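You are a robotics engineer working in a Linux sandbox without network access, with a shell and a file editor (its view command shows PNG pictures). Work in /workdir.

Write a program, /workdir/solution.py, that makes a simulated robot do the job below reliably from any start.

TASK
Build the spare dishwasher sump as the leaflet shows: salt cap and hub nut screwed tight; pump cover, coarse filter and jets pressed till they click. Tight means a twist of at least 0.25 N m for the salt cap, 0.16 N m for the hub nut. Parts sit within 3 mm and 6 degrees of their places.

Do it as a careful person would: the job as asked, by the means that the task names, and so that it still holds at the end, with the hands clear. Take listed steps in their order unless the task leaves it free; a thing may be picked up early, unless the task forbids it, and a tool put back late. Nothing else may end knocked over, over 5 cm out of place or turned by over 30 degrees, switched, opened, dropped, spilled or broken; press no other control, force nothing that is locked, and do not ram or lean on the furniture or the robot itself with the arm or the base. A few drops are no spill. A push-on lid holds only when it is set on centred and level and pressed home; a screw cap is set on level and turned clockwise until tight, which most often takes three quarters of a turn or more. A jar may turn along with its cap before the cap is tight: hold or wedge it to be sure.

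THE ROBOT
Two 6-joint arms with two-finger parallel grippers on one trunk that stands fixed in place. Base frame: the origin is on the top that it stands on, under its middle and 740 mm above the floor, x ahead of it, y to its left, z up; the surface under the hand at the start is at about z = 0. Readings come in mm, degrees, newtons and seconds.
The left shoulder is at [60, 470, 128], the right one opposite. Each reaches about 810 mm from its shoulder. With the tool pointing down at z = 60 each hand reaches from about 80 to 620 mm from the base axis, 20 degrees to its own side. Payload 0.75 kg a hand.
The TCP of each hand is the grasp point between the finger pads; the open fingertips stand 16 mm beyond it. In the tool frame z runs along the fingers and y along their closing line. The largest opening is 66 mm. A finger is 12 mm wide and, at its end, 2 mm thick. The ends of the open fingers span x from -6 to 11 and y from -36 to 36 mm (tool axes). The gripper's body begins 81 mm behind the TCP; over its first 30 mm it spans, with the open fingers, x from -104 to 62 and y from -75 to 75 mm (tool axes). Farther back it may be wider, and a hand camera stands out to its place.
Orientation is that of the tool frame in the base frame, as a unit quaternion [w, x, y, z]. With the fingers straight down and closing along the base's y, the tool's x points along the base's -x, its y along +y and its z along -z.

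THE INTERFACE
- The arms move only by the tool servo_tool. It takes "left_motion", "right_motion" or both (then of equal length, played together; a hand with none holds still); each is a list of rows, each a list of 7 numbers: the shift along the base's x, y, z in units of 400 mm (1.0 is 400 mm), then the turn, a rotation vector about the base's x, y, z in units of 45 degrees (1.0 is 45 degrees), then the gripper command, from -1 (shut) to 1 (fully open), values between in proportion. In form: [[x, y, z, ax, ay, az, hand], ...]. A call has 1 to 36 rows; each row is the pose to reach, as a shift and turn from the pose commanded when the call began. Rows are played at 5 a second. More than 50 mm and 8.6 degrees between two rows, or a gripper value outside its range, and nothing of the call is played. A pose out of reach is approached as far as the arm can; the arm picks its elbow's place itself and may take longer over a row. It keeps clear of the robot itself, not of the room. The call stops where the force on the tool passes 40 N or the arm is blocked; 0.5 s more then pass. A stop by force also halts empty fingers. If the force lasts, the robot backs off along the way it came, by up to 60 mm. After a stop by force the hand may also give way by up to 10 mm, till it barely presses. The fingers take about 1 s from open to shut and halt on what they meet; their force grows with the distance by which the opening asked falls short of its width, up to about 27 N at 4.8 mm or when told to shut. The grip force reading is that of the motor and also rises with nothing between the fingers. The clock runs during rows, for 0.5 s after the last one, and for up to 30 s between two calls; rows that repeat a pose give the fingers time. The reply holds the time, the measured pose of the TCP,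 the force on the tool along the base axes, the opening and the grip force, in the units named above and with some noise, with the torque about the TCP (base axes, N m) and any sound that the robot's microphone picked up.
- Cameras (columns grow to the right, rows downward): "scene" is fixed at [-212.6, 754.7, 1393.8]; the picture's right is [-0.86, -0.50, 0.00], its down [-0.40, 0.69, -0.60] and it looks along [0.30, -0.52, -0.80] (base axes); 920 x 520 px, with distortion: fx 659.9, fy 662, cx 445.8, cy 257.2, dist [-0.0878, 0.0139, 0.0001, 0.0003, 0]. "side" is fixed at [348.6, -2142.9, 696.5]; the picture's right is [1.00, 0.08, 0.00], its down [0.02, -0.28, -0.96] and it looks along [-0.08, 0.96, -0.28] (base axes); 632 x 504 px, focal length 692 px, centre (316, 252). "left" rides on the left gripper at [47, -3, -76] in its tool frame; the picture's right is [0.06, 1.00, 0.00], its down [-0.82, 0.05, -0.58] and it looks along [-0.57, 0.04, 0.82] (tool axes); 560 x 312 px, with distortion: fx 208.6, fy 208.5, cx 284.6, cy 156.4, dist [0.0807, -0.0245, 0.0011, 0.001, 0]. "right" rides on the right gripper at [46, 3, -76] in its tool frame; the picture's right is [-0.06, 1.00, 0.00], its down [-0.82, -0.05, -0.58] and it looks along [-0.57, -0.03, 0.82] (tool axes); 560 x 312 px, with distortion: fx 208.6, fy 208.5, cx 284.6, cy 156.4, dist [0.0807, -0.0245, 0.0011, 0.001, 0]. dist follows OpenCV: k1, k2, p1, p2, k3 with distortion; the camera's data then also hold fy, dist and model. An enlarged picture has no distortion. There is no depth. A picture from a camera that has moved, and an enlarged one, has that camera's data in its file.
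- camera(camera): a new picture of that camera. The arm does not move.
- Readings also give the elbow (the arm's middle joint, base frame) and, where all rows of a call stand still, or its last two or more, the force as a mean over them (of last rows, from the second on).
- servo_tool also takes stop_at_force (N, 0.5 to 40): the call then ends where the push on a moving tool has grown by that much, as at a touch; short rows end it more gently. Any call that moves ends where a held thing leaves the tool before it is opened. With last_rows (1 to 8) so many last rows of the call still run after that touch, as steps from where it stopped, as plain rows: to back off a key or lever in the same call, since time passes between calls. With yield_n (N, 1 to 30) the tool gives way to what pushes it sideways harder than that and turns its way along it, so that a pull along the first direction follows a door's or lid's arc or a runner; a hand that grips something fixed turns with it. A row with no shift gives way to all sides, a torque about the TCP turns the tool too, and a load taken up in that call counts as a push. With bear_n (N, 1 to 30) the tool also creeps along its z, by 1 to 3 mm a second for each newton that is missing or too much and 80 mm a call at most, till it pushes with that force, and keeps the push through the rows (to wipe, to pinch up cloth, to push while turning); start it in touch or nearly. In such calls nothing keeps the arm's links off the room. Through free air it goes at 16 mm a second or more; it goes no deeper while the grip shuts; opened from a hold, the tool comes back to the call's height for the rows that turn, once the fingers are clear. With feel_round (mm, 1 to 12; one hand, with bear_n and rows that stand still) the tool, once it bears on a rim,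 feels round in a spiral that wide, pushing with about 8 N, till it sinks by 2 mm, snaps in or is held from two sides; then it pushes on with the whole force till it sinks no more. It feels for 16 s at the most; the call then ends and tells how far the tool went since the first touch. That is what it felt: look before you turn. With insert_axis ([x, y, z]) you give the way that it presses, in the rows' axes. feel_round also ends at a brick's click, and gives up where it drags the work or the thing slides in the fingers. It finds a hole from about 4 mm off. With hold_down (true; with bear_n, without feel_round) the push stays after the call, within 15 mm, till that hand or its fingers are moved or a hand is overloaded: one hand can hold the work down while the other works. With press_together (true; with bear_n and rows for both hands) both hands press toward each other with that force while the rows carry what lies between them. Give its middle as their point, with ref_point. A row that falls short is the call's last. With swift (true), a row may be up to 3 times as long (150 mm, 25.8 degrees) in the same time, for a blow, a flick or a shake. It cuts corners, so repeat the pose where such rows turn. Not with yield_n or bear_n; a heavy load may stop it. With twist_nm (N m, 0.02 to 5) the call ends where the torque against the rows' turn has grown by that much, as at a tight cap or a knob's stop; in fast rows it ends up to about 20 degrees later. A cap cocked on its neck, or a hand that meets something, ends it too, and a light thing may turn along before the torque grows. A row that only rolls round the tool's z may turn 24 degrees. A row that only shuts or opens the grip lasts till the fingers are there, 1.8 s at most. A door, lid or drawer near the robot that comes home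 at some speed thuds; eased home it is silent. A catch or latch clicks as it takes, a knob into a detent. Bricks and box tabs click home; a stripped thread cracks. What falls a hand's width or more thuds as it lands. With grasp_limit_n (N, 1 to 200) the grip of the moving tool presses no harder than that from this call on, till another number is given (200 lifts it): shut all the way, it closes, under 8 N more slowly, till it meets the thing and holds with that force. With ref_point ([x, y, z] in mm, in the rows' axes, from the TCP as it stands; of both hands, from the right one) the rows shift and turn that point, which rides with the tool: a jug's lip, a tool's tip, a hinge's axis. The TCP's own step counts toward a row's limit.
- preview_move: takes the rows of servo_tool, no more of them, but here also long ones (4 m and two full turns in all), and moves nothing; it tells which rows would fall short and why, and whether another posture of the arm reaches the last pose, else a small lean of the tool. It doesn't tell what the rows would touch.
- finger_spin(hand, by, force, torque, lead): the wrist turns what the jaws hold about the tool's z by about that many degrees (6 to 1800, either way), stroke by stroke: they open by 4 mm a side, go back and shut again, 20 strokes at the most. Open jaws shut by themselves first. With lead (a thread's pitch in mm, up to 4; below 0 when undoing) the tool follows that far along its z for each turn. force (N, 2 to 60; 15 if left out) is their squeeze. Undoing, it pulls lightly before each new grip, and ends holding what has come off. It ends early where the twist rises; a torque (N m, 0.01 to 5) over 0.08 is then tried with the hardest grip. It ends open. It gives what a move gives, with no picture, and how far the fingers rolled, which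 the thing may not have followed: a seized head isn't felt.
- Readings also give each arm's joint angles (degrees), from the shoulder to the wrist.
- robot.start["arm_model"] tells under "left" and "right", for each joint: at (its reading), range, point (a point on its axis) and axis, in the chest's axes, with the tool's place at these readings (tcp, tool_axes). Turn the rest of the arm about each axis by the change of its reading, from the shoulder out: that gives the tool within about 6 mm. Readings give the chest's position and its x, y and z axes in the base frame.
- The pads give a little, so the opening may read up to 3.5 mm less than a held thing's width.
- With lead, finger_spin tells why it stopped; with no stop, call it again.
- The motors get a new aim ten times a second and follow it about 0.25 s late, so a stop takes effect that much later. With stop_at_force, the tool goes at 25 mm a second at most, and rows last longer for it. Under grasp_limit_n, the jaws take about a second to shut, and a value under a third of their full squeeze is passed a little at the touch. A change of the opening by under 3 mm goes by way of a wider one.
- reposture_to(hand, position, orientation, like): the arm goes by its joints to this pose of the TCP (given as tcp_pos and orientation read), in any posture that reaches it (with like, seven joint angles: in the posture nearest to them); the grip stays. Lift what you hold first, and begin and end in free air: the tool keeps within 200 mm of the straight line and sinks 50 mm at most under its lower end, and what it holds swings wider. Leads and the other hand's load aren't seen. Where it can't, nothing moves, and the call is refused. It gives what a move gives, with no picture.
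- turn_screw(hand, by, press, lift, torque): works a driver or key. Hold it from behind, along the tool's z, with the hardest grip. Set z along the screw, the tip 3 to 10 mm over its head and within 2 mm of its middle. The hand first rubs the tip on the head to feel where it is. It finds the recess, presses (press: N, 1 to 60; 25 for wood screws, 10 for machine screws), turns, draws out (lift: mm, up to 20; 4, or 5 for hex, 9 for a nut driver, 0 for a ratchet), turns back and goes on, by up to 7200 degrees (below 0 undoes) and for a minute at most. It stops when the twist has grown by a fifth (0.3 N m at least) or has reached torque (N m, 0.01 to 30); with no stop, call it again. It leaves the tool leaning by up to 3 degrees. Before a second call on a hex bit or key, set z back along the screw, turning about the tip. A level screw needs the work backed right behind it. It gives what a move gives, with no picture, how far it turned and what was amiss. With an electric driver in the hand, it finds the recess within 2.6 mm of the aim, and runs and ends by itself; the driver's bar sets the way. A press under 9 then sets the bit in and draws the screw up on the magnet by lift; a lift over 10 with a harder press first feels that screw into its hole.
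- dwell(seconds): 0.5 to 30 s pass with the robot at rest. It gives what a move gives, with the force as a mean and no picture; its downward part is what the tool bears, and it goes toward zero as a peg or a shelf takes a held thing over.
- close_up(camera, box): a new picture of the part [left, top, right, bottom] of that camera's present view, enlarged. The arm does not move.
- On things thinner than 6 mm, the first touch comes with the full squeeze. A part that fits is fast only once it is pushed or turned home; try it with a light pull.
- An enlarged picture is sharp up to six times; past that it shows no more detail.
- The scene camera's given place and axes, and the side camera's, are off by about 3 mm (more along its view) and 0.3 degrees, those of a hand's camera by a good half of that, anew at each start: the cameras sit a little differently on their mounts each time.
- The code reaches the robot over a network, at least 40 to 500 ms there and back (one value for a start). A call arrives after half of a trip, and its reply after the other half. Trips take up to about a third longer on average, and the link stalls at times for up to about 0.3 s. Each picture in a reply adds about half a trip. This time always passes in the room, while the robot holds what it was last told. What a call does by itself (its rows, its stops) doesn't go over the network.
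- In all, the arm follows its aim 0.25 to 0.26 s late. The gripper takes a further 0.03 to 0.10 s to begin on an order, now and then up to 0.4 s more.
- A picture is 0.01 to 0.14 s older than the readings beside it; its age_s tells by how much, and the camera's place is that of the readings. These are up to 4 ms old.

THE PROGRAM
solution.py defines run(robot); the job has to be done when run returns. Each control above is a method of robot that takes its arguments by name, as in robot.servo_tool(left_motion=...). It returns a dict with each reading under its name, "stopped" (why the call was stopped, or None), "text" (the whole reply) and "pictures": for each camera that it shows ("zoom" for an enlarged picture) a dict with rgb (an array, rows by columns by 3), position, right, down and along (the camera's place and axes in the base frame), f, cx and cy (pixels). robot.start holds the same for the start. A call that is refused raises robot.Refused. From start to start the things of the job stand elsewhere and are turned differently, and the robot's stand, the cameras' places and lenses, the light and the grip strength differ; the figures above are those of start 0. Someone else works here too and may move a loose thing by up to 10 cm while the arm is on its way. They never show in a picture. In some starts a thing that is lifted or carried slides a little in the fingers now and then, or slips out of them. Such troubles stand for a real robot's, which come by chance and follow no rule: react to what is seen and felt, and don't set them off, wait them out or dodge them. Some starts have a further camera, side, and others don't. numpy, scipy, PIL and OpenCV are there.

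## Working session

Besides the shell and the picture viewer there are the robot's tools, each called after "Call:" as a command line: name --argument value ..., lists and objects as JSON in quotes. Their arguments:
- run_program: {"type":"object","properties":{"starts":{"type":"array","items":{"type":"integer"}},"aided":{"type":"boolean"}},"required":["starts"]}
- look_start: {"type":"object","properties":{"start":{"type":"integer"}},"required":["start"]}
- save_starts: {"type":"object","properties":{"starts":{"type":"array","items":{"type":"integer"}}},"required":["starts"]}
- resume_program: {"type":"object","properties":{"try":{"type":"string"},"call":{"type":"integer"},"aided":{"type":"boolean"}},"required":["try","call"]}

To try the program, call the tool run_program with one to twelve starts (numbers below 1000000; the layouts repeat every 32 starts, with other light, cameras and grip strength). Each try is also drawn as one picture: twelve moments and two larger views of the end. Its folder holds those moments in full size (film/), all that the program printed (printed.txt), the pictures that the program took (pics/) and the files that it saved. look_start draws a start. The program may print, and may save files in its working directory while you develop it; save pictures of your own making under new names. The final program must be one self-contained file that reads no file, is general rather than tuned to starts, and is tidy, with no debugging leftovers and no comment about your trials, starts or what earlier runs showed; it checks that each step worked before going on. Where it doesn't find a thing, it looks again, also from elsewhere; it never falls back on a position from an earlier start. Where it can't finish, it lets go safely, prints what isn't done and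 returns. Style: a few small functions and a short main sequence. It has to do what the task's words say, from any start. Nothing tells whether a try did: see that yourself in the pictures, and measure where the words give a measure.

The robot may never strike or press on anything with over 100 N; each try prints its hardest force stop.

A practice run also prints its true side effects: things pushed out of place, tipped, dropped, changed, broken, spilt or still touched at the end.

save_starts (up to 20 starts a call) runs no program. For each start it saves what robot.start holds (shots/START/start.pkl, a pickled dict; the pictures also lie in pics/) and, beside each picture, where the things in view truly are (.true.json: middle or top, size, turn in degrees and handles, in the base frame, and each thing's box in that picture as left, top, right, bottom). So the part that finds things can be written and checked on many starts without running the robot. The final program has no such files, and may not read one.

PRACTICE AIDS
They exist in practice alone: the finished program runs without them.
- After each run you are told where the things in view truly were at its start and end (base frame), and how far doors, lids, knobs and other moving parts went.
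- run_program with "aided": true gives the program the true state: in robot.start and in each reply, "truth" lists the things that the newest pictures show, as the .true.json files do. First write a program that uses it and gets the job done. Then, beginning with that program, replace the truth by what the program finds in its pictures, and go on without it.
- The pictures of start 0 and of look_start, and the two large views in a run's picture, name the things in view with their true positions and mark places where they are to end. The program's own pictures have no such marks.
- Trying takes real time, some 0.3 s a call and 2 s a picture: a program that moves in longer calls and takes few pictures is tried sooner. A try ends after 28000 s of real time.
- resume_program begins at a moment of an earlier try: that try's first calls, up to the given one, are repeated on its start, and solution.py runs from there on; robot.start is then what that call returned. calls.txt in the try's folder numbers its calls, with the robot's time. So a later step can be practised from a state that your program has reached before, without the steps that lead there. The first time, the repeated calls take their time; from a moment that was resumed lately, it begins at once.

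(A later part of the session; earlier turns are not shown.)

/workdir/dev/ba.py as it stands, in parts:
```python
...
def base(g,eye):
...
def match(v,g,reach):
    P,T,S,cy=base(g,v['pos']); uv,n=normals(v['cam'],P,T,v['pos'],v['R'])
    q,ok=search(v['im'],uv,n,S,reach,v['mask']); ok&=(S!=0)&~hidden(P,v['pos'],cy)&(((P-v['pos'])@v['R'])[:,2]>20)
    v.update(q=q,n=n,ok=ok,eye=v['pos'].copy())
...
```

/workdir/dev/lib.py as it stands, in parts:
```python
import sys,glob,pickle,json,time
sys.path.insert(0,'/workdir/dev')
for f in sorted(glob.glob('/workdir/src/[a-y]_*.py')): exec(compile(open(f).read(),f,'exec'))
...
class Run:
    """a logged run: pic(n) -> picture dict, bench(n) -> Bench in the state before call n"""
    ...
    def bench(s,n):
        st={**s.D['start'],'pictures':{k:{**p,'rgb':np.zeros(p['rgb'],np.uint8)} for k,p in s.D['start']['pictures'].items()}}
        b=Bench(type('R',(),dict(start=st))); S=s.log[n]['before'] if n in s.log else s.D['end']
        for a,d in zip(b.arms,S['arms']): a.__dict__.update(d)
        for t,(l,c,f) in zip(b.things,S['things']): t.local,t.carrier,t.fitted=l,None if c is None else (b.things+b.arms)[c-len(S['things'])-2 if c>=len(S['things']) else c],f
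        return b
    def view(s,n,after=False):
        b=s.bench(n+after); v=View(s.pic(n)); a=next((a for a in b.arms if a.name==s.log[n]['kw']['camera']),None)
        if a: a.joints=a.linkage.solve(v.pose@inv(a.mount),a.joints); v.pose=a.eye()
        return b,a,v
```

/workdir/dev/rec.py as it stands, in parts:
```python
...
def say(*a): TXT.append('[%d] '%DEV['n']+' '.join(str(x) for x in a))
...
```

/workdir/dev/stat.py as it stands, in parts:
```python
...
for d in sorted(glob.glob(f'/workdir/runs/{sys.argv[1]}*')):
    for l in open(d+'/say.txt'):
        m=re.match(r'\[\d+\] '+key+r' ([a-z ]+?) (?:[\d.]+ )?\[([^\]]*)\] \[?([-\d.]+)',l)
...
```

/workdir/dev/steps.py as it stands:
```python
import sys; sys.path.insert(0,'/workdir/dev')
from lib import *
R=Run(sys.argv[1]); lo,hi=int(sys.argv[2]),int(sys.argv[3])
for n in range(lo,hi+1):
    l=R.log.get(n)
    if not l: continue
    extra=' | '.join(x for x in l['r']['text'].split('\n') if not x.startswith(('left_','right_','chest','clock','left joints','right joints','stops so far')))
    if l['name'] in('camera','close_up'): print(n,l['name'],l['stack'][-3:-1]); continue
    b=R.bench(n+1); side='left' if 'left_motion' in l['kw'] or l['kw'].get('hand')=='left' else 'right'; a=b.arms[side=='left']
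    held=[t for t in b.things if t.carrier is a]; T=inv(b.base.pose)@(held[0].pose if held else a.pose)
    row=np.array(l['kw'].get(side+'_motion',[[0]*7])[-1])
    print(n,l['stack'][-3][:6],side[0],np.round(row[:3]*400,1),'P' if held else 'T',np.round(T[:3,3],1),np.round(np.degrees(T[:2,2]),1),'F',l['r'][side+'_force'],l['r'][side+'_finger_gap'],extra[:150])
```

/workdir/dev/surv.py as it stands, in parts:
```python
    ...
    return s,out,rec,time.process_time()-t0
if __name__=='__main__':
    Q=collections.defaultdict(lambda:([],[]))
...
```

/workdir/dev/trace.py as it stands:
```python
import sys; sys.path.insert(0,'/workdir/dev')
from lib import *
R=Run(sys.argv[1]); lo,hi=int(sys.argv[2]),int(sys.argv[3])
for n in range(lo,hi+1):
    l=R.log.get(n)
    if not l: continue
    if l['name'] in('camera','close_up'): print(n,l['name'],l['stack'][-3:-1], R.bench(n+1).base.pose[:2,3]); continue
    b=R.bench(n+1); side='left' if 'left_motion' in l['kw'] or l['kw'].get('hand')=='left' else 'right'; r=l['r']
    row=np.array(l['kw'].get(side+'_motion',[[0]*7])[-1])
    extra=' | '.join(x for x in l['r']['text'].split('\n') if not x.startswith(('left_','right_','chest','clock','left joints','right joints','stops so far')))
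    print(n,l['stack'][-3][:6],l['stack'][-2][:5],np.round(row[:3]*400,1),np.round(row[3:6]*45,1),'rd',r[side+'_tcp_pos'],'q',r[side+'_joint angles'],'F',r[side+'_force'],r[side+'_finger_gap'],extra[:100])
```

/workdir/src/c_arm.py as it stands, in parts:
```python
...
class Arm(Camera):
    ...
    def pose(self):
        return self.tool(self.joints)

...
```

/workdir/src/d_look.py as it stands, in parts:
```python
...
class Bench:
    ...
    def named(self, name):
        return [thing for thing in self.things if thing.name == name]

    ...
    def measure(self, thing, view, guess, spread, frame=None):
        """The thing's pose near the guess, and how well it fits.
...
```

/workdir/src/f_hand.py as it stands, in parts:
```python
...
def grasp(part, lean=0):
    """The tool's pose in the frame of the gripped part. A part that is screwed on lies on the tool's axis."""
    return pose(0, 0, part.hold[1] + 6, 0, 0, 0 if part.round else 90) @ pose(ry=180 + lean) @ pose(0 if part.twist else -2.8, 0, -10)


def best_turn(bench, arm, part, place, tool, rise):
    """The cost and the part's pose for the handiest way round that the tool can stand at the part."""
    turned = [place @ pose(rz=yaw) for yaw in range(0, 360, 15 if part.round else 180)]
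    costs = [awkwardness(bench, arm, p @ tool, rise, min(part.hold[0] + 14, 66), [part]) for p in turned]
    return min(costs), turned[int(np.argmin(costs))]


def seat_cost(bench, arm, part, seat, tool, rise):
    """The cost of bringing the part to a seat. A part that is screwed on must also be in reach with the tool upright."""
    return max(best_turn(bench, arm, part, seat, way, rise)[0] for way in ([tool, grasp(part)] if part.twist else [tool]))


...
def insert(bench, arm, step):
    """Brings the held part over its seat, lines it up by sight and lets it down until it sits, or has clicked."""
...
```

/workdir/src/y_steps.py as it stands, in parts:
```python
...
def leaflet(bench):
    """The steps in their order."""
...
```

```bash
cd /workdir; cat > tmp/zpick.py <<'E'
import sys; sys.path.insert(0,'/workdir/dev')
from lib import *
import re,collections
from multiprocessing import Pool
def one(d):
    R=Run(d.split('/')[-1]); out=[]
    for l in open(d+'/say.txt'):
        m=re.match(r'\[(\d+)\] look ([a-z ]+?) \[([^\]]*)\] ([-\d.]+)',l)
        if m and float(m[4])>.45:
            n=int(m[1]); b,a,v=R.view(n); b2=R.bench(n+1)
            cands=[t for t in b2.named(m[2]) if t.pose is not None and not t.fitted]
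            part=min(cands,key=lambda t:norm(t.pose[:2,3]-a.pose[:2,3]))
            part=b.things[b2.things.index(part)]; g=b2.things[b.things.index(part)].pose
            p,q=b.measure(part,v,g,(4,4,3,0,0,0 if part.round else 2))
            out.append((m[2],d[-2:],a.name[0],p[2,3],q,float(m[4]),g[:2,3]))
    return out
if __name__=='__main__':
    D=collections.defaultdict(list)
    for o in Pool(2).map(one,sorted(glob.glob('/workdir/runs/018*'))):
        for x in o: D[x[0]].append(x)
    for k,v in D.items(): print('%-14s'%k,' '.join('%s%s%+.1f'%(x[1],x[2],x[3]) for x in v[:22]),'| q',np.mean([x[4] for x in v]).round(2),np.mean([x[5] for x in v]).round(2),'min',min(x[4] for x in v).round(2))
E
python3 tmp/zpick.py; python3 - <<'E'
import sys; sys.path.insert(0,'/workdir/dev')
from lib import *
R=Run('018_start72'); b=R.bench(254); st=leaflet(b)[4]; part=st.part
print(part.pose[:3,3],[z.pose[:2,3] for z in b.named('zone')][:1])
for lean in 0,12,-12:
  for a in b.arms: print(lean,a.name,best_turn(b,a,part,part.pose,grasp(part,lean),60)[0],seat_cost(b,a,part,st.seat,grasp(part,lean),st.rise))
for s in range(64,76):
    b=Run(f'018_start{s}').bench(9999); print(s,b.arms[0].error[:12],b.arms[1].error[:12])
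E
```

```text
pump impeller  64r+0.4 65r+0.6 66r+0.9 67r-0.8 68r-0.3 69r+0.9 70r-0.0 70r-0.6 71r+0.3 72r+0.1 72r-0.1 73r+1.3 74r+0.8 75r+1.2 | q 0.86 0.86 min 0.81
pump cover     64r-0.9 65r-0.8 66r-0.6 67r-2.6 68r-1.8 69r+0.6 70r-1.9 70r-2.0 71r-0.7 72r-0.7 73r-0.8 74r-0.2 75r+0.5 | q 0.76 0.76 min 0.68
fine filter    64l-0.5 65l+0.4 66l+1.5 67l+0.3 68r-1.1 69l+0.8 70l-0.1 71l+1.3 72l+1.2 73l+1.2 74l-0.0 75l+0.7 | q 0.7 0.7 min 0.65
flat sieve     64l+0.5 65l-2.0 66l-0.7 67l-1.1 68l-0.8 69l-1.1 70l+1.5 71l+0.4 72l-1.4 72l-1.4 73l-0.4 74l-0.5 75l-0.4 | q 0.54 0.54 min 0.48
coarse filter  64l-0.3 65l+0.2 66l+2.1 67l-0.2 68l-0.1 69l+0.7 70l+1.7 71l+1.0 73l+0.2 74l+0.9 75l+1.5 | q 0.62 0.62 min 0.54
salt seal      64r-1.0 65r-1.1 66r-0.4 67r-1.4 68r-0.6 69r-1.5 70r-1.1 71r-1.7 73r+0.6 74r-1.9 | q 0.9 0.89 min 0.85
salt cap       64r-0.1 65r-0.6 66r-0.2 67r-1.7 68r-1.0 69r-1.9 70r-0.7 71r-1.6 73r-0.3 74r-2.4 | q 0.63 0.63 min 0.57
thrust ring    64r-1.4 65r-5.0 66r-0.8 67r-2.9 68r-5.2 69r-3.8 70r-5.1 71r-3.7 73r-1.9 74r-2.1 | q 0.8 0.8 min 0.73
spray arm      64r-1.2 65r-1.6 66r-1.9 67r-1.8 68r-1.0 69r-0.5 70r-2.2 71r-0.7 73r-2.5 74r-0.6 | q 0.69 0.69 min 0.66
hub washer     64r-1.3 65r-1.0 66r-0.5 67r-2.3 68r-1.4 69r-2.1 70r-1.6 71r-1.2 73r-0.0 74r-0.7 74r-0.6 | q 0.9 0.89 min 0.83
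hub nut        64l-0.5 64r-0.5 65l-1.8 65r-1.4 66l-1.1 66r-2.4 67l-1.8 67r-1.5 68l-2.2 68r-1.8 69l-1.3 69r-0.8 70l-1.1 70r-2.9 71l-0.4 71r-0.9 73l-1.2 73r-1.6 74l-1.6 74r-0.3 | q 0.64 0.63 min 0.58
orange jet     64r-1.5 64r-1.1 65r-1.6 65r-1.6 66r-0.5 66r-4.6 67r-2.8 67r-2.4 68r-3.2 68r-1.4 69r-0.7 69r-1.6 70r-1.4 70r-2.0 71r-0.6 71r-0.8 73r+0.1 73r-0.6 74r-2.1 74r-1.4 | q 0.89 0.88 min 0.84
blue jet       64r-1.2 64r-0.6 64r-0.8 64r-2.0 65r-2.7 65r-0.8 65r-1.2 65r-1.0 66r-0.4 66r-0.4 66r-0.6 66r-0.5 67r-2.4 67r-1.7 67r-1.9 67r-2.1 68r-1.3 68r-1.3 68r-1.5 68r-1.4 69r+0.2 69r-0.8 | q 0.85 0.85 min 0.79
[95.46 82.81  0.  ] [array([ 3.48, -7.68])]
0 right 10.159537274855737 8.672696579621723
0 left 1.3031889729111512 25.71432311513441
12 right 2.448167937163148 9.412821485812596
12 left 0.700188812429808 9.80044228863879
-12 right 4.6617372397130445 9.347998804903021
-12 left 0.3430915444814724 9.007608396164228
64 [ 5.56 -9.16  0.26 -0.01 -0.05 -0.09 -0.5   0.04  0.06  2.6  -2.5  -0.38] [13.24 -5.9   0.15 -0.07  0.05 -0.28 -0.7  -0.19 -0.04  0.14  2.12  1.28]
65 [11.33  5.22 -0.14  0.01 -0.    0.26 -0.14  0.06  0.15  0.72  2.07 -1.81] [ 2.37  8.67  2.36  0.01  0.12  0.16 -1.02  0.05  0.36  2.83  0.25 -5.88]
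66 [ 5.96 -8.47  1.79  0.07  0.22 -0.22 -0.84 -0.15  0.14  2.15  2.37 -1.15] [ 0.2  -4.16  1.88  0.1   0.01  0.17 -0.59  0.19 -0.12  2.68 -0.24 -3.4 ]
67 [-1.43 -1.25 -1.91  0.06  0.07  0.35  1.08  0.13 -0.22 -4.5   0.59 -0.84] [-0.9  -2.49  0.47 -0.02  0.01 -0.39  0.39 -0.14  0.56 -1.58 -0.89 -2.07]
68 [ 0.85  2.15 -0.83  0.08  0.02  0.02  0.04  0.07 -0.17 -0.16  0.05  0.08] [-2.72  0.81  1.89 -0.04  0.2  -0.29  0.35  0.08  0.32 -2.07 -1.42  2.86]
69 [-5.74  6.88  1.66 -0.06  0.01 -0.04  0.27  0.25  0.32 -1.89 -1.49 -0.65] [-9.24 -0.94  0.13  0.07 -0.01 -0.14  0.99  0.2   0.08 -4.99 -1.19  4.19]
70 [ 5.93 -0.42  0.43  0.04  0.06  0.32  0.27 -0.1   0.15 -1.31 -0.44  0.09] [12.5   4.41  2.63  0.11  0.11  0.15 -1.16  0.23 -0.16  3.4   1.78 -0.16]
71 [-0.21  0.4   1.44 -0.11 -0.05 -0.33 -0.53  0.    0.42  2.03 -0.2  -0.34] [-14.13  -0.96   2.4    0.09   0.13  -0.23   1.66   0.33  -0.18  -5.15  -3.07  -1.28]
72 [ 1.49 -8.06  0.09 -0.01  0.03  0.15  0.27  0.15  0.08 -0.7  -0.96 -1.7 ] [ 4.21 -5.84  0.15  0.1  -0.06  0.2  -0.9   0.21  0.    2.75 -0.19  0.03]
73 [-11.37  -3.99   3.56   0.2    0.19  -0.49  -0.17  -0.22   0.39   1.74  -2.1   -1.34] [-5.02 -1.68  2.1  -0.02  0.16 -0.15  0.41  0.03  0.33 -0.27 -0.04  0.39]
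74 [-1.93  2.53 -0.62 -0.14 -0.12  0.29  0.82  0.49 -0.04 -2.98  0.42 -1.16] [-6.77  0.91 -0.16  0.06 -0.03 -0.17  0.87  0.18  0.15 -3.39 -0.65  3.01]
75 [-3.99  8.18  1.56 -0.17 -0.06  0.1   0.18  0.14  0.35  0.3  -1.04  1.86] [-0.46 10.34  1.06  0.12 -0.03  0.06  0.1   0.3   0.31 -0.22  0.64 -1.35]
```

```bash
cd /workdir; sed -n '/PLAN fine/,/PLAN salt seal/p' runs/018_start66/say.txt | grep -v -E "^chest|^stopped|^heard" | cut -c1-150; python3 dev/steps.py 018_start66 138 156 | cut -c1-150;  python3 dev/steps.py 018_start66 196 212 | cut -c1-150; python3 dev/steps.py 018_start70 112 140 | cut -c1-150
```

```text
[114] PLAN fine filter 8.6 left 0
[120] look fine filter [ 1.59 -0.96  1.33  0.    0.    0.  ] 0.66 1.0
[138] hold fine filter 50.5 [-1.34  0.21 -1.6  -0.35 -0.18 -0.  ] [0.65, 0.65]
[150] RIM fine filter [ 0.26 -1.   28.71 -0.28 -0.2   0.18] 7.635
[151] STOPPED stopped in row 2 (left hand): it sank and bears again, or is held from two sides; the commanded pose is now the measured one
[151] felt [-6.43  1.45 12.54 -0.51 -0.42 -0.29] -2.265  [40.0, -300.0]
the left tool went since the first touch: [-6.6, 2.4, -16.0]
[151] HARDER fine filter [-6.43  1.45 12.54 -0.51 -0.42 -0.29] -2.265
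[163] seated fine filter [-0.58 -1.34 -3.1  -2.06 -1.5   0.03] 13.5 
[170] check fine filter [-0.45 -0.38 -0.7   0.26  1.09 -0.  ] 0.83  base [ 373.35 -102.56    3.57]
[170] PLAN flat sieve 13.5 left 0
[175] look flat sieve [ 0.43 -0.09 -0.61  0.    0.   -0.  ] 0.59 1.0
[194] hold flat sieve 57.1 [-1.03  0.17 -0.79  0.13 -0.53  0.02] [0.59, 0.58]
[209] HARDER flat sieve [ 0.74 -1.22 17.32 -0.5  -0.19  0.06] 8.77
[211] seated flat sieve [ 1.52 -1.69 16.07 -1.06 -0.67  0.09] 13.2 
[211] TROUBLE the flat sieve did not go home
[216] hold flat sieve 57.1 [ -2.22   0.    -0.06  -0.38 -10.08  -0.17] [0.36, 0.61]
[229] RIM flat sieve [ 0.11 -0.77 18.58 -0.11 -0.24 -0.45] 6.635000000000001
[230] STOPPED stopped in row 2 (left hand): it sank and bears again, or is held from two sides; the commanded pose is now the measured one
[230] felt [-1.95  0.35 -1.01 -1.3  -1.8  -0.17] 0.03500000000000014  [30.0, -310.0]
the left tool went since the first touch: [-2.3, 1.3, -19.8]
[230] seated flat sieve [-1.95  0.35 -1.01 -1.3  -1.8  -0.17] 0.0 
[234] check flat sieve [ 0.56  1.19 -0.36  0.68 -1.13 -0.  ] 0.72  base [ 373.21 -102.89    3.54]
[234] PLAN coarse filter 13.8 left 12
[239] look coarse filter [ 1.49 -1.64  1.82  0.    0.    0.  ] 0.65 1.0
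[258] hold coarse filter 39.8 [-1.61  0.13 -2.52  0.08 -1.58  0.04] [0.51, 0.5]
[267] HARDER coarse filter [-0.33 -1.72 43.   -0.99 -0.27 -0.28] 4.915000000000001
[277] seated coarse filter [-0.43 -0.85  0.44 -1.3  -0.75 -0.29] 5.0 snap
[281] check coarse filter [ 0.49  1.06  1.09  0.61  0.86 -0.  ] 0.49 snap base [ 373.05 -103.06    3.49]
[281] PLAN salt seal 17.5 right 0
138 close_up ['look_at_seat', 'shoot']
139 lower l [-1.3 -0.6 -2.4] P [-23.7  85.8  45.9] [ 0.1 -0.2] F [9.4, -13.9, -1.1] 50.5 
140 lower l [ 3.6 -0.4 -1.6] P [-22.1  86.2  46.7] [ 0.1 -0.1] F [-1.8, 1.7, -4.3] 50.5 
141 lower l [ 2.  -1.  -1.9] P [-19.8  83.2  51.3] [-0.1  0.8] F [-8.3, 13.5, -5.1] 50.5 
142 lower l [-0.1  1.1 -3.4] P [-18.6  83.3  50.6] [-0.5  0.7] F [7.0, -11.8, 4.1] 50.5 
143 lower l [-1.   1.  -3.2] P [-19.4  85.7  50.7] [-0.2 -0. ] F [-4.9, 7.4, -0.7] 50.5 
144 lower l [-0.4 -0.7 -3.3] P [-20.   84.   50.2] [-0.1  0.4] F [-3.7, 6.1, 0.4] 50.5 
145 lower l [ 0.   0.6 -3.1] P [-19.8  84.3  48.5] [0.  0.3] F [1.2, -1.6, 4.2] 50.5 
146 lower l [-0.2  0.4 -2.5] P [-19.8  84.8  47. ] [0. 0.] F [-0.4, -2.1, 3.8] 50.5 
147 lower l [-0.2  0.2 -2.5] P [-19.8  85.   44.2] [ 0.1 -0.1] F [1.9, -2.7, 3.2] 50.5 
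148 lower l [-0.3  0.1 -2.5] P [-20.   85.1  41.2] [ 0.1 -0.1] F [1.9, -3.7, 4.6] 50.5 
149 lower l [-0.1 -0.  -2.5] P [-19.9  84.8  39. ] [-0.  -0.1] F [9.6, -14.3, 11.6] 50.4 
150 lower l [ 0. -0. -3.] P [-19.8  84.   38.7] [-0.2  0.3] F [7.4, -12.6, 12.5] 50.4 
151 instal l [0. 0. 0.] P [-26.3  86.8  22.5] [-0.4  0.5] F [3.9, -5.1, 2.6] 50.2 the left tool went since the first touch: [-6.6, 2.4, -16.0] | stopp
152 lower l [-0. -0. -3.] P [-26.3  86.7  22.4] [-0.4  0.5] F [7.7, -11.3, 7.4] 50.2 
153 lower l [-0. -0. -3.] P [-25.5  86.2  20.7] [-0.6  0.9] F [8.3, -13.9, 8.7] 50.2 
154 lower l [-0. -0. -3.] P [-25.2  86.2  19.3] [-0.6  1. ] F [6.2, -11.0, 8.0] 50.2 
155 lower l [-0. -0. -3.] P [-24.5  85.5  15.9] [-0.7  1.3] F [9.0, -14.0, 7.9] 50.2 
156 lower l [-0. -0. -3.] P [-24.3  85.5  15.3] [-0.7  1.3] F [5.9, -9.1, 8.1] 50.2 
196 lower l [ 3.6 -0.4 -0.7] P [-21.5  84.4  63.5] [-0.1  0.4] F [13.1, -22.9, 0.4] 57.1 
197 lower l [ 1.5  0.6 -0.8] P [-20.9  86.2  63.4] [ 0.3 -0.1] F [-0.7, 1.4, -4.7] 57.1 
198 lower l [ 0.9 -1.1 -0.8] P [-20.1  84.9  67.2] [0.  0.2] F [-4.7, 7.6, -3.9] 57.1 
199 lower l [ 0.1 -0.  -2.5] P [-18.3  84.5  67.2] [-0.5  0.4] F [-1.3, 2.5, -2.5] 57.1 
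200 lower l [-1.6  0.3 -2.1] P [-19.1  85.4  68.8] [-0.2  0.2] F [-9.5, 16.0, -4.1] 57.1 
201 lower l [-0.8 -0.5 -2.6] P [-19.3  84.9  68.8] [-0.1  0.1] F [-10.2, 17.8, -4.3] 57.1 
202 lower l [-0.7 -0.  -2.6] P [-18.7  84.   67.5] [-0.2  0.4] F [1.4, -4.8, 3.7] 57.1 
203 lower l [-1.3  0.8 -2.2] P [-20.7  85.6  63. ] [0.2 0.1] F [3.6, -5.7, 2.2] 57.1 
204 lower l [ 0.7 -0.6 -0.6] P [-21.1  86.   62.9] [ 0.1 -0.3] F [-7.1, 13.4, -2.7] 57.1 
205 lower l [ 1.1 -0.8 -0.6] P [-20.1  84.1  62.4] [-0.   0.1] F [-2.1, 2.9, 1.0] 57.1 
206 lower l [ 0.1  0.9 -0.5] P [-20.4  84.6  59.9] [ 0.1 -0. ] F [6.7, -9.8, 2.8] 57.1 
207 lower l [ 0. -0. -3.] P [-20.3  84.4  59.4] [-0.   0.1] F [5.9, -10.5, 7.3] 57.1 
208 lower l [ 0. -0. -3.] P [-19.5  83.9  57.7] [-0.1  0.4] F [8.5, -14.3, 9.3] 57.1 
209 lower l [ 0. -0. -3.] P [-19.3  83.7  57.3] [-0.2  0.5] F [8.1, -13.5, 11.9] 57.1 
210 lower l [-0. -0. -7.] P [-19.   83.5  56.6] [-0.5  1. ] F [0.1, 0.9, 11.4] 57.1 
211 lower l [-0. -0. -7.] P [-18.6  83.2  56.1] [-0.6  1.1] F [0.6, -1.1, 16.3] 57.1 
212 lift l [-0.1  0.2 45. ] P [-20.8  86.8  78.7] [ 0.2 -0.4] F [-8.3, 14.3, -4.7] 57.1 
112 pick r [0. 0. 0.] T [-151.3 -292.8   86.9] [0. 0.] F [0.3, 1.1, 4.4] 36.2 
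113 pick r [  3.9   4.5 -28.7] T [-147.3 -288.3   58.9] [0.3 0.2] F [0.7, 0.2, 4.9] 36.2 
114 lower r [-0.3  0.1 -6.2] T [-147.7 -287.2   51.7] [-0.3 -0.1] F [1.9, 0.7, 5.4] 36.2 
115 lower r [ 0.1 -1.  -3.8] T [-148.  -288.    48.9] [-0.   0.1] F [1.4, 1.4, 3.9] 36.2 
116 lower r [ 0.4 -0.2 -2.9] T [-148.1 -288.1   48.7] [-0.   0.1] F [1.0, 1.6, 4.3] 36.2 
117 lower r [ 0.5 -0.1 -2.8] T [-148.2 -288.2   48.6] [-0.   0.1] F [0.8, 1.2, 4.8] 36.2 right hand out of reach, approached as far as the arm can: ro
118 lower r [ 0.6 -0.  -2.8] T [-148.4 -288.3   48.5] [-0. -0.] F [0.5, 2.5, 4.2] 36.2 
119 lower r [ 0.8  0.1 -2.7] T [-148.1 -288.4   48.6] [-0. -0.] F [0.3, 0.4, 5.8] 36.2 
120 lower r [ 0.5  0.2 -2.8] T [-148.1 -288.5   48.5] [-0. -0.] F [-1.1, 0.2, 4.5] 36.2 right hand out of reach, approached as far as the arm can: row
121 lower r [ 0.5  0.3 -2.7] T [-148.2 -288.6   48.4] [-0. -0.] F [0.1, 0.7, 4.1] 36.2 
122 lower r [ 0.6  0.4 -2.7] T [-148.3 -288.6   48.3] [-0. -0.] F [-0.2, 0.2, 4.5] 36.2 
123 lower r [ 0.7  0.4 -2.7] T [-148.1 -288.8   47.6] [-0.2 -0. ] F [-1.3, 0.3, 3.9] 36.2 right hand out of reach, approached as far as the arm can: r
124 lower r [ 0.5  0.6 -2.5] T [-148.2 -288.8   47.5] [-0.2 -0. ] F [-0.6, -0.5, 4.0] 36.2 
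125 lower r [ 0.6  0.6 -2.5] T [-147.9 -288.6   47.2] [-0.2 -0. ] F [-0.1, -0.6, 4.2] 36.2 
126 lower r [ 0.3  0.4 -2.5] T [-148.  -288.7   47.1] [-0.2 -0. ] F [-0.4, -0.5, 4.1] 36.2 
127 lower r [ 0.4  0.5 -2.5] T [-148.  -288.7   47. ] [-0.2 -0. ] F [-0.5, -0.9, 3.6] 36.2 
128 lower r [ 0.4  0.5 -2.5] T [-148.1 -288.7   47. ] [-0.2 -0. ] F [-0.8, -0.9, 3.5] 36.2 
129 lower r [ 0.5  0.5 -2.5] T [-148.1 -288.8   46.9] [-0.2 -0. ] F [-0.1, 0.2, 3.1] 36.2 
130 lower r [ 0.5  0.6 -2.5] T [-148.2 -288.8   46.8] [-0.2 -0. ] F [-0.8, -1.4, 3.9] 36.2 
131 lower r [ 0.6  0.6 -2.5] T [-148.2 -288.8   46.8] [-0.2 -0. ] F [-0.7, -1.2, 2.8] 36.2 
132 lower r [ 0.6  0.6 -2.5] T [-148.3 -288.8   46.7] [-0.2 -0. ] F [-1.7, -1.2, 3.5] 36.2 
133 lower r [ 0.7  0.6 -2.5] T [-148.3 -288.9   46.6] [-0.2 -0. ] F [-0.8, -0.7, 3.1] 36.2 
134 lower r [ 0.7  0.7 -2.5] T [-148.3 -288.9   46.6] [-0.2 -0. ] F [-1.7, -1.2, 2.6] 36.2 
135 lower r [ 0.7  0.7 -2.5] T [-148.4 -288.9   46.6] [-0.2 -0. ] F [-1.2, -1.5, 2.4] 36.2 
136 lower r [ 0.8  0.7 -2.5] T [-148.4 -288.9   46.5] [-0.2 -0. ] F [-1.3, -1.3, 2.4] 36.2 
137 lower r [ 0.8  0.7 -2.5] T [-148.4 -288.9   46.5] [-0.2 -0. ] F [-0.9, -2.1, 3.2] 36.2 
138 lower r [ 0.8  0.7 -2.5] T [-148.5 -288.9   46.7] [-0.2 -0. ] F [0.0, -1.0, 1.5] 36.2 
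139 lower r [ 0.9  0.7 -2.5] T [-148.6 -289.    46.7] [-0.2 -0. ] F [-0.9, -1.1, 1.9] 36.2 
140 lower r [ 1.   0.8 -2.5] T [-148.6 -289.    46.7] [-0.3 -0. ] F [-2.3, -0.7, 2.1] 36.2 
```

```bash
cd /workdir; cat > dev/tight.py <<'E'
import sys,re,glob
for d in sorted(glob.glob(f'/workdir/runs/{sys.argv[1]}*')):
    out=[];base=[]
    for l in open(d+'/say.txt'):
        m=re.match(r'\[\d+\] roll ([\d.]+) ([-\d.]+) ([-\d.]+)',l)
        if m and float(m[1])<3: out.append('%.2f(%.1f)'%(float(m[3]),float(m[2])%10))
        elif m: out=out if 'cap' in ''.join(out) and 0 else out; out.append('.') 
        if 'OVER' in l: out.append('OVER')
        if 'crack' in l: out.append('CRACK')
        m=re.match(r'\[\d+\] check (salt seal|salt cap|hub washer|hub nut).*base \[(.*)\]',l)
        if m: out.append('\n   '+m[1]+' '+' '.join('%.1f'%float(x) for x in m[2].split())+' ') 
    print(d[-2:],' '.join(out))
E
python3 dev/tight.py 018; python3 - <<'E'
import sys; sys.path.insert(0,'/workdir/dev')
from lib import *
R=Run('018_start70')
for n in 117,120: print(R.log[n]['r']['text'][-300:],R.log[n]['r']['right_joint angles'],R.log[n]['r']['right_tcp_pos'])
print(R.bench(5).arms[0].linkage.limits)
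E
```

```text
64 
   salt seal 363.2 -97.0 0.4  . . . . . . . 0.00(2.6) 0.10(2.6) 0.16(3.4) 0.21(3.9) 0.22(4.6) 0.35(5.5) 0.38(6.1) 0.42(6.8) 
   salt cap 358.9 -100.3 -1.3  
   hub washer 359.9 -100.8 -1.2  . . . . . . . . . . . . . . 0.02(9.6) 0.19(9.8) 0.26(0.3) 0.27(1.1) 0.30(1.9) 
   hub nut 357.4 -102.8 -1.6 
65 
   salt seal 379.7 -79.9 5.3  . . . . . . . -0.08(4.6) 0.03(4.6) 0.19(4.8) 0.28(5.5) 0.31(6.3) 0.37(7.1) 0.41(7.5) OVER 0.48(8.2) 0.45(9.0) 0.49(0.0) 0.44(1.2) 0.34(2.7) 0.27(4.3) 
   salt cap 375.4 -83.1 3.8  
   hub washer 376.0 -83.3 3.8  . . . . . . . . . . . . . . 0.10(1.2) 0.23(1.2) 0.27(2.1) 0.24(2.9) 0.29(3.6) OVER 0.29(4.8) 0.26(5.6) 0.33(6.6) 0.36(7.5) 0.33(8.5) 0.36(9.6) 
   hub nut 371.0 -88.3 2.7 
66 
   salt seal 372.8 -102.9 3.3  . . . . . . . 0.30(7.4) 0.36(8.4) 0.36(9.1) 0.38(0.1) 0.10(5.3) 0.23(5.3) 0.38(5.5) 0.48(6.4) 
   salt cap 371.2 -103.1 3.1  
   hub washer 372.7 -103.9 3.2  . . . . . . . . . . . . . . -0.01(3.4) 0.12(3.3) 0.29(3.5) 
   hub nut 371.5 -103.7 3.0 
67 
   salt seal 363.5 -84.2 1.0  . . . . . . . 0.35(6.2) 0.43(6.9) 
   salt cap 360.9 -88.2 -0.3  
   hub washer 360.1 -85.9 -0.4  . . . . . . . . . . . . . . -0.05(4.7) 0.17(4.7) 0.23(5.2) 0.26(6.1) 0.27(7.0) 0.28(7.9) 
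   hub nut 353.0 -96.9 -1.9 
68 
   salt seal 385.5 -93.5 -0.7  . . . . . . . -0.05(1.8) 0.12(2.0) 0.23(2.0) 0.41(2.2) 
   salt cap 381.2 -96.1 -2.2  
   hub washer 382.4 -97.1 -2.3  . . . . . . . . . . . . . . -0.11(5.2) 0.08(5.2) 0.23(5.6) 0.24(6.7) 0.26(7.7) 0.25(8.5) 0.26(9.3) 0.26(0.5) 0.28(1.2) 
   hub nut 372.6 -107.1 -3.5 
69 
   salt seal 336.5 -76.8 0.3  . . . . . . . -0.08(4.9) 0.08(4.9) 0.24(4.9) 0.40(5.0) 0.44(5.6) OVER 0.48(6.2) 0.56(6.9) 0.65(7.4) 0.69(7.9) 0.78(8.6) 0.79(9.3) 
   salt cap 334.8 -77.1 -0.3  
   hub washer 335.4 -77.0 -0.5  . . . . . . . . . . . . . . -0.06(1.0) 0.07(1.1) 0.22(1.1) 0.23(2.2) 0.25(3.2) 0.28(4.1) OVER 0.26(5.0) 0.30(5.8) 0.31(7.0) 0.30(7.7) 0.33(8.7) 0.30(9.7) 
   hub nut 334.1 -79.6 -0.5 
70 
   salt seal 339.8 -83.9 -0.3  . . . . . . . -0.07(1.4) 0.15(1.4) 0.21(1.4) 0.34(1.5) 0.45(2.0) OVER 0.53(2.4) 0.59(3.2) 0.59(4.6) 0.50(5.5) 0.56(6.4) 0.49(7.8) 
   salt cap 337.9 -85.0 -0.8  
   hub washer 337.6 -85.0 -0.7  . . . . . . . . . . . . . . 0.10(6.4) 0.25(6.5) 0.20(7.0) 0.26(8.1) 0.23(9.0) 0.30(0.2) OVER 0.29(0.9) 0.33(1.6) 0.33(2.8) 0.33(3.9) 0.34(4.6) 0.34(5.6) 
   hub nut 335.6 -87.6 -1.0 
71 
   salt seal 367.9 -94.7 4.2  . . . . . . . . -0.02(9.1) 0.12(9.1) 0.26(9.3) 0.37(9.4) 0.45(0.3) 
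   salt cap 368.4 -93.0 4.6  
   hub washer 368.5 -92.4 4.4  . . . . . . . . . . . . . . -0.09(8.6) 0.02(8.7) 0.24(8.7) 0.26(9.7) 0.24(0.7) 0.28(1.5) 
   hub nut 366.3 -94.7 4.0 
72 
73 
   salt seal 379.1 -90.9 1.6  . . . . . . . 0.07(1.2) 0.18(1.2) 0.34(1.2) 0.46(1.5) OVER 0.62(1.9) 0.62(2.4) 0.67(3.0) 0.73(3.7) 0.84(4.2) 0.85(5.3) 
   salt cap 373.8 -92.9 0.0  
   hub washer 376.1 -92.9 0.4  . . . . . . . . . . . . . . 0.06(1.2) 0.13(1.4) 0.23(1.8) 0.31(2.6) OVER 0.32(3.4) 0.31(4.7) 0.32(5.4) 0.36(6.5) 0.36(6.9) 0.36(8.0) 
   hub nut 371.3 -96.8 -0.6 
74 
   salt seal 349.9 -81.2 4.1  . . . . . . . 0.25(7.2) 0.27(7.9) 0.35(8.7) 0.30(9.9) 0.38(0.4) 0.12(6.6) 0.25(6.6) 0.37(7.4) 0.42(7.8) 
   salt cap 347.2 -84.0 2.7  
   hub washer 346.9 -83.5 2.5  . . . . . . . . . . . . . . -0.02(6.7) 0.14(7.0) 0.24(7.4) 0.27(8.2) 0.27(9.0) 0.31(0.0) 
   hub nut 344.5 -88.3 1.9 
75 
t hand out of reach, approached as far as the arm can: row 1 (row 1: the arm would meet the robot's body; short by 3.0 mm and 0.0 degrees)
right joints allow a turn about the tool's z of: [0.0, -80.0]
chest position: [-0.2, -0.3, 128.0]
chest axes: [[1.0, 0.0, 0.0], [0.0, 1.0, 0.0], [0.0, 0.0, 1.0]] [38.8, -28.0, 0.0, 153.0, 1.1, 55.5, 39.0] [179.5, -370.5, 48.9]
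t hand out of reach, approached as far as the arm can: row 1 (row 1: the arm would meet the robot's body; short by 3.0 mm and 0.0 degrees)
right joints allow a turn about the tool's z of: [0.0, -80.0]
chest position: [-0.2, -0.3, 128.0]
chest axes: [[1.0, 0.0, 0.0], [0.0, 1.0, 0.0], [0.0, 0.0, 1.0]] [38.6, -28.0, 0.0, 153.1, 1.1, 55.5, 38.7] [179.6, -370.8, 48.8]
[[-175.  175.]
 [-104.   70.]
 [   2.  178.]
 [-175.  175.]
 [-105.  126.]
 [-175.  175.]]
```

```bash
cd /workdir; grep -E "regrip|seated hub nut" runs/018_start68/say.txt | tail -9 | cut -c1-120; n=$(grep -E "regrip" runs/018_start68/say.txt | tail -5 | head -1 | sed 's/\[\([0-9]*\)\].*/\1/'); python3 dev/trace.py 018_start68 $n $((n+19)) | cut -c1-200;  python3 - <<E
import sys; sys.path.insert(0,'/workdir/dev')
from lib import *
R=Run('018_start68')
for n in range($n,$n+20):
    b=R.bench(n+1); a=b.arms[0]; print(n,R.log[n]['stack'][-3:-1],'tool',a.pose[:3,3],np.degrees(a.pose[:2,2]),'base',b.base.pose[:2,3],'err',a.error[[0,1,9,10,12,13]])
E
```

```text
[529] regrip [ 0.49  0.49  0.45  0.1  -0.4  -0.07] height 2.1 0.73
[750] seated hub nut [ 0.17  1.16  8.41  0.24 -0.13 -0.18] 6.5 
[760] regrip [-0.84 -1.36  4.14  0.07  0.09  0.01] height 8.0 0.74
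[769] regrip [-0.09  0.43 -1.89 -0.35 -0.02  0.11] height 6.8 0.73
[778] regrip [-0.34  0.08 -1.28 -0.36  0.17  0.34] height 5.4 0.75
[787] regrip [ 0.53 -0.35  0.66 -0.13  0.02  0.08] height 4.3 0.73
[799] regrip [ 0.33  0.75  1.58  0.42 -0.05  0.  ] height 2.9 0.72
[808] regrip [-0.49 -0.03 -1.56 -0.13  0.31  0.01] height 1.5 0.71
[817] regrip [ 0.14 -0.55 -1.46 -0.1   0.29 -0.04] height 0.5 0.71
778 regrip go [-0.4 -2.1  4.9] [ 0.5  0.1 -0.5] rd [377.9, -100.4, 144.8] q [49.4, 27.2, 0.0, 67.2, -0.1, 86.0, -154.9] F [6.7, 8.2, -1.4] 44.1 
779 grip_p grip [0. 0. 0.] [0. 0. 0.] rd [377.5, -100.9, 146.1] q [49.4, 26.8, 0.0, 67.6, -0.1, 85.8, -154.6] F [3.8, 6.0, -0.2] 30.6 
780 screw roll [-0.  -0.  -2.1] [   1.     5.4 -159.9] rd [378.0, -102.2, 145.7] q [48.4, 27.1, 0.0, 67.2, 1.7, 86.5, 4.3] F [3.6, 4.8, 0.8] 31.1 
781 screw roll [-0.  -0.  -2.1] [   0.8    5.1 -153.6] rd [375.7, -105.2, 144.7] q [48.9, 25.9, 0.0, 69.4, 0.4, 85.0, 158.5] F [-6.5, -7.1, -0.1] 30.9 
782 regrip grip [0. 0. 0.] [0. 0. 0.] rd [376.0, -104.9, 144.7] q [48.9, 25.9, 0.0, 69.4, 0.4, 84.9, 158.5] F [-1.4, -2.1, -1.1] 44.1 
783 regrip go [ 1.2  2.3 -0. ] [ -1.3  -5.4 166.3] rd [377.4, -100.1, 151.6] q [48.7, 26.6, 0.0, 66.9, 1.6, 86.4, -7.8] F [-7.9, -8.8, -2.4] 44.1 
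784 go go [ 0.8 -0.4 -6.9] [ -3.2  -3.5 147.3] rd [380.2, -100.4, 140.5] q [49.7, 27.1, 0.0, 68.3, -1.6, 84.4, -153.7] F [7.8, 7.9, 2.4] 44.1 
785 camera ['regrip', 'shoot'] [ 376.8  -101.75]
786 regrip go [-4.3 -3.   4.4] [ 0.5  1.3 -0.1] rd [375.8, -101.0, 139.2] q [49.7, 27.0, 0.0, 68.6, -0.6, 85.0, -154.0] F [9.7, 12.0, -0.5] 44.1 
787 regrip go [-0.3 -2.8  5.9] [ 0.7  0.2 -0.2] rd [376.0, -104.1, 145.8] q [49.2, 26.2, 0.0, 68.6, -0.1, 85.5, -154.3] F [10.1, 11.2, 0.3] 44.1 
788 grip_p grip [0. 0. 0.] [0. 0. 0.] rd [374.4, -104.5, 145.7] q [49.2, 26.0, 0.0, 69.0, 0.2, 85.4, -154.4] F [4.4, 5.3, -0.5] 30.8 
789 screw roll [-0.  -0.  -2.1] [  -0.     5.5 -159.9] rd [375.5, -105.9, 146.2] q [48.2, 26.1, 0.0, 68.7, 2.2, 86.0, 3.9] F [10.2, 10.4, 2.4] 31.3 
790 screw roll [-0.  -0.  -2.1] [  -0.1    5.2 -154. ] rd [373.0, -109.1, 144.9] q [48.8, 24.8, 0.0, 71.1, 0.6, 84.3, 159.0] F [2.1, 1.4, 3.0] 31.2 
791 regrip grip [0. 0. 0.] [0. 0. 0.] rd [374.1, -107.6, 145.3] q [48.8, 24.8, 0.0, 71.1, 0.6, 83.7, 159.2] F [1.0, 1.2, -0.5] 44.0 
792 regrip go [ 0.7  2.  -0.5] [ -0.1  -5.1 166.7] rd [374.2, -104.8, 150.7] q [48.4, 25.9, 0.0, 68.3, 2.0, 86.4, -7.6] F [-9.0, -9.6, -4.1] 44.0 
793 go go [ 1.3  1.  -6.3] [ -2.6  -3.3 147.8] rd [378.1, -103.3, 141.3] q [49.9, 26.3, 0.0, 69.4, -2.1, 84.1, -153.5] F [6.1, 7.2, 2.2] 44.0 
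794 camera ['regrip', 'shoot'] [ 374.39 -104.72]
795 regrip go [-4.7 -3.7  2.4] [ 0.8  1.8 -0.2] rd [373.5, -105.3, 137.5] q [49.4, 26.0, 0.0, 70.6, -0.3, 84.0, -154.3] F [10.8, 10.9, 0.0] 44.0 
796 regrip go [-0.7 -1.9  6.1] [ 0.4 -0.  -0.2] rd [371.5, -107.7, 141.7] q [49.4, 25.5, 0.0, 70.6, -0.3, 84.8, -154.3] F [5.2, 6.7, -4.0] 44.0 
797 regrip go [1.3 0.5 1.9] [ 0.6 -0.2 -0.2] rd [371.8, -108.0, 142.5] q [49.2, 25.4, 0.0, 70.6, 0.0, 84.8, -154.3] F [3.5, 3.9, -3.0] 44.0 
778 ['regrip', 'go'] tool [378.91 -98.81 144.08] [-0.17 -0.36] base [379.25 -98.9 ] err [ 0.45  1.43 -0.1   0.03  0.64 -0.02]
779 ['grip_part', 'grip'] tool [378.51 -99.31 145.38] [ 0.03 -0.2 ] base [379.25 -98.9 ] err [ 0.45  1.43 -0.1   0.03  0.64 -0.02]
780 ['screw', 'roll'] tool [ 379.01 -100.62  144.96] [-1.72  0.55] base [379.25 -98.9 ] err [ 0.45  1.43 -0.1   0.03  0.64 -0.02]
781 ['screw', 'roll'] tool [ 376.72 -103.61  143.98] [-0.39  0.13] base [379.25 -98.9 ] err [ 0.45  1.43 -0.1   0.03  0.64 -0.02]
782 ['regrip', 'grip'] tool [ 377.02 -103.31  143.97] [-0.45  0.23] base [379.25 -98.9 ] err [ 0.45  1.43 -0.1   0.03  0.64 -0.02]
783 ['regrip', 'go'] tool [378.41 -98.53 150.87] [-1.02  1.15] base [379.25 -98.9 ] err [ 0.45  1.43 -0.1   0.03  0.64 -0.02]
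784 ['go', 'go'] tool [381.21 -98.79 139.79] [ 1.34 -0.86] base [379.25 -98.9 ] err [ 0.45  1.43 -0.1   0.03  0.64 -0.02]
785 ['regrip', 'shoot'] tool [381.06 -98.75 139.99] [ 1.3  -0.49] base [ 376.8  -101.75] err [ 0.5   1.52 -0.09 -0.06  0.64 -0.02]
786 ['regrip', 'go'] tool [377.12 -98.98 138.4 ] [ 0.21 -0.67] base [ 376.8  -101.75] err [ 0.5   1.52 -0.09 -0.06  0.64 -0.02]
787 ['regrip', 'go'] tool [ 377.32 -102.1   145.  ] [-0.02 -0.13] base [ 376.8  -101.75] err [ 0.5   1.52 -0.09 -0.06  0.64 -0.02]
788 ['grip_part', 'grip'] tool [ 375.72 -102.49  144.9 ] [-0.27 -0.07] base [ 376.8  -101.75] err [ 0.5   1.52 -0.09 -0.06  0.64 -0.02]
789 ['screw', 'roll'] tool [ 376.83 -103.91  145.38] [-2.04  0.98] base [ 376.8  -101.75] err [ 0.5   1.52 -0.09 -0.06  0.64 -0.02]
790 ['screw', 'roll'] tool [ 374.34 -107.09  144.1 ] [-0.39  0.32] base [ 376.8  -101.75] err [ 0.5   1.52 -0.09 -0.06  0.64 -0.02]
791 ['regrip', 'grip'] tool [ 375.43 -105.59  144.5 ] [-0.08  0.68] base [ 376.8  -101.75] err [ 0.5   1.52 -0.09 -0.06  0.64 -0.02]
792 ['regrip', 'go'] tool [ 375.53 -102.82  149.89] [-1.66  1.12] base [ 376.8  -101.75] err [ 0.5   1.52 -0.09 -0.06  0.64 -0.02]
793 ['go', 'go'] tool [ 379.42 -101.27  140.51] [ 1.92 -1.01] base [ 376.8  -101.75] err [ 0.5   1.52 -0.09 -0.06  0.64 -0.02]
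794 ['regrip', 'shoot'] tool [ 379.11 -101.    140.49] [ 1.74 -0.79] base [ 374.39 -104.72] err [ 0.56  1.64 -0.08 -0.13  0.65 -0.02]
795 ['regrip', 'go'] tool [ 375.11 -102.85  136.76] [-0.01 -0.41] base [ 374.39 -104.72] err [ 0.56  1.64 -0.08 -0.13  0.65 -0.02]
796 ['regrip', 'go'] tool [ 373.11 -105.26  140.96] [-0.21 -0.57] base [ 374.39 -104.72] err [ 0.56  1.64 -0.08 -0.13  0.65 -0.02]
797 ['regrip', 'go'] tool [ 373.41 -105.56  141.76] [-0.24 -0.45] base [ 374.39 -104.72] err [ 0.56  1.64 -0.08 -0.13  0.65 -0.02]
```

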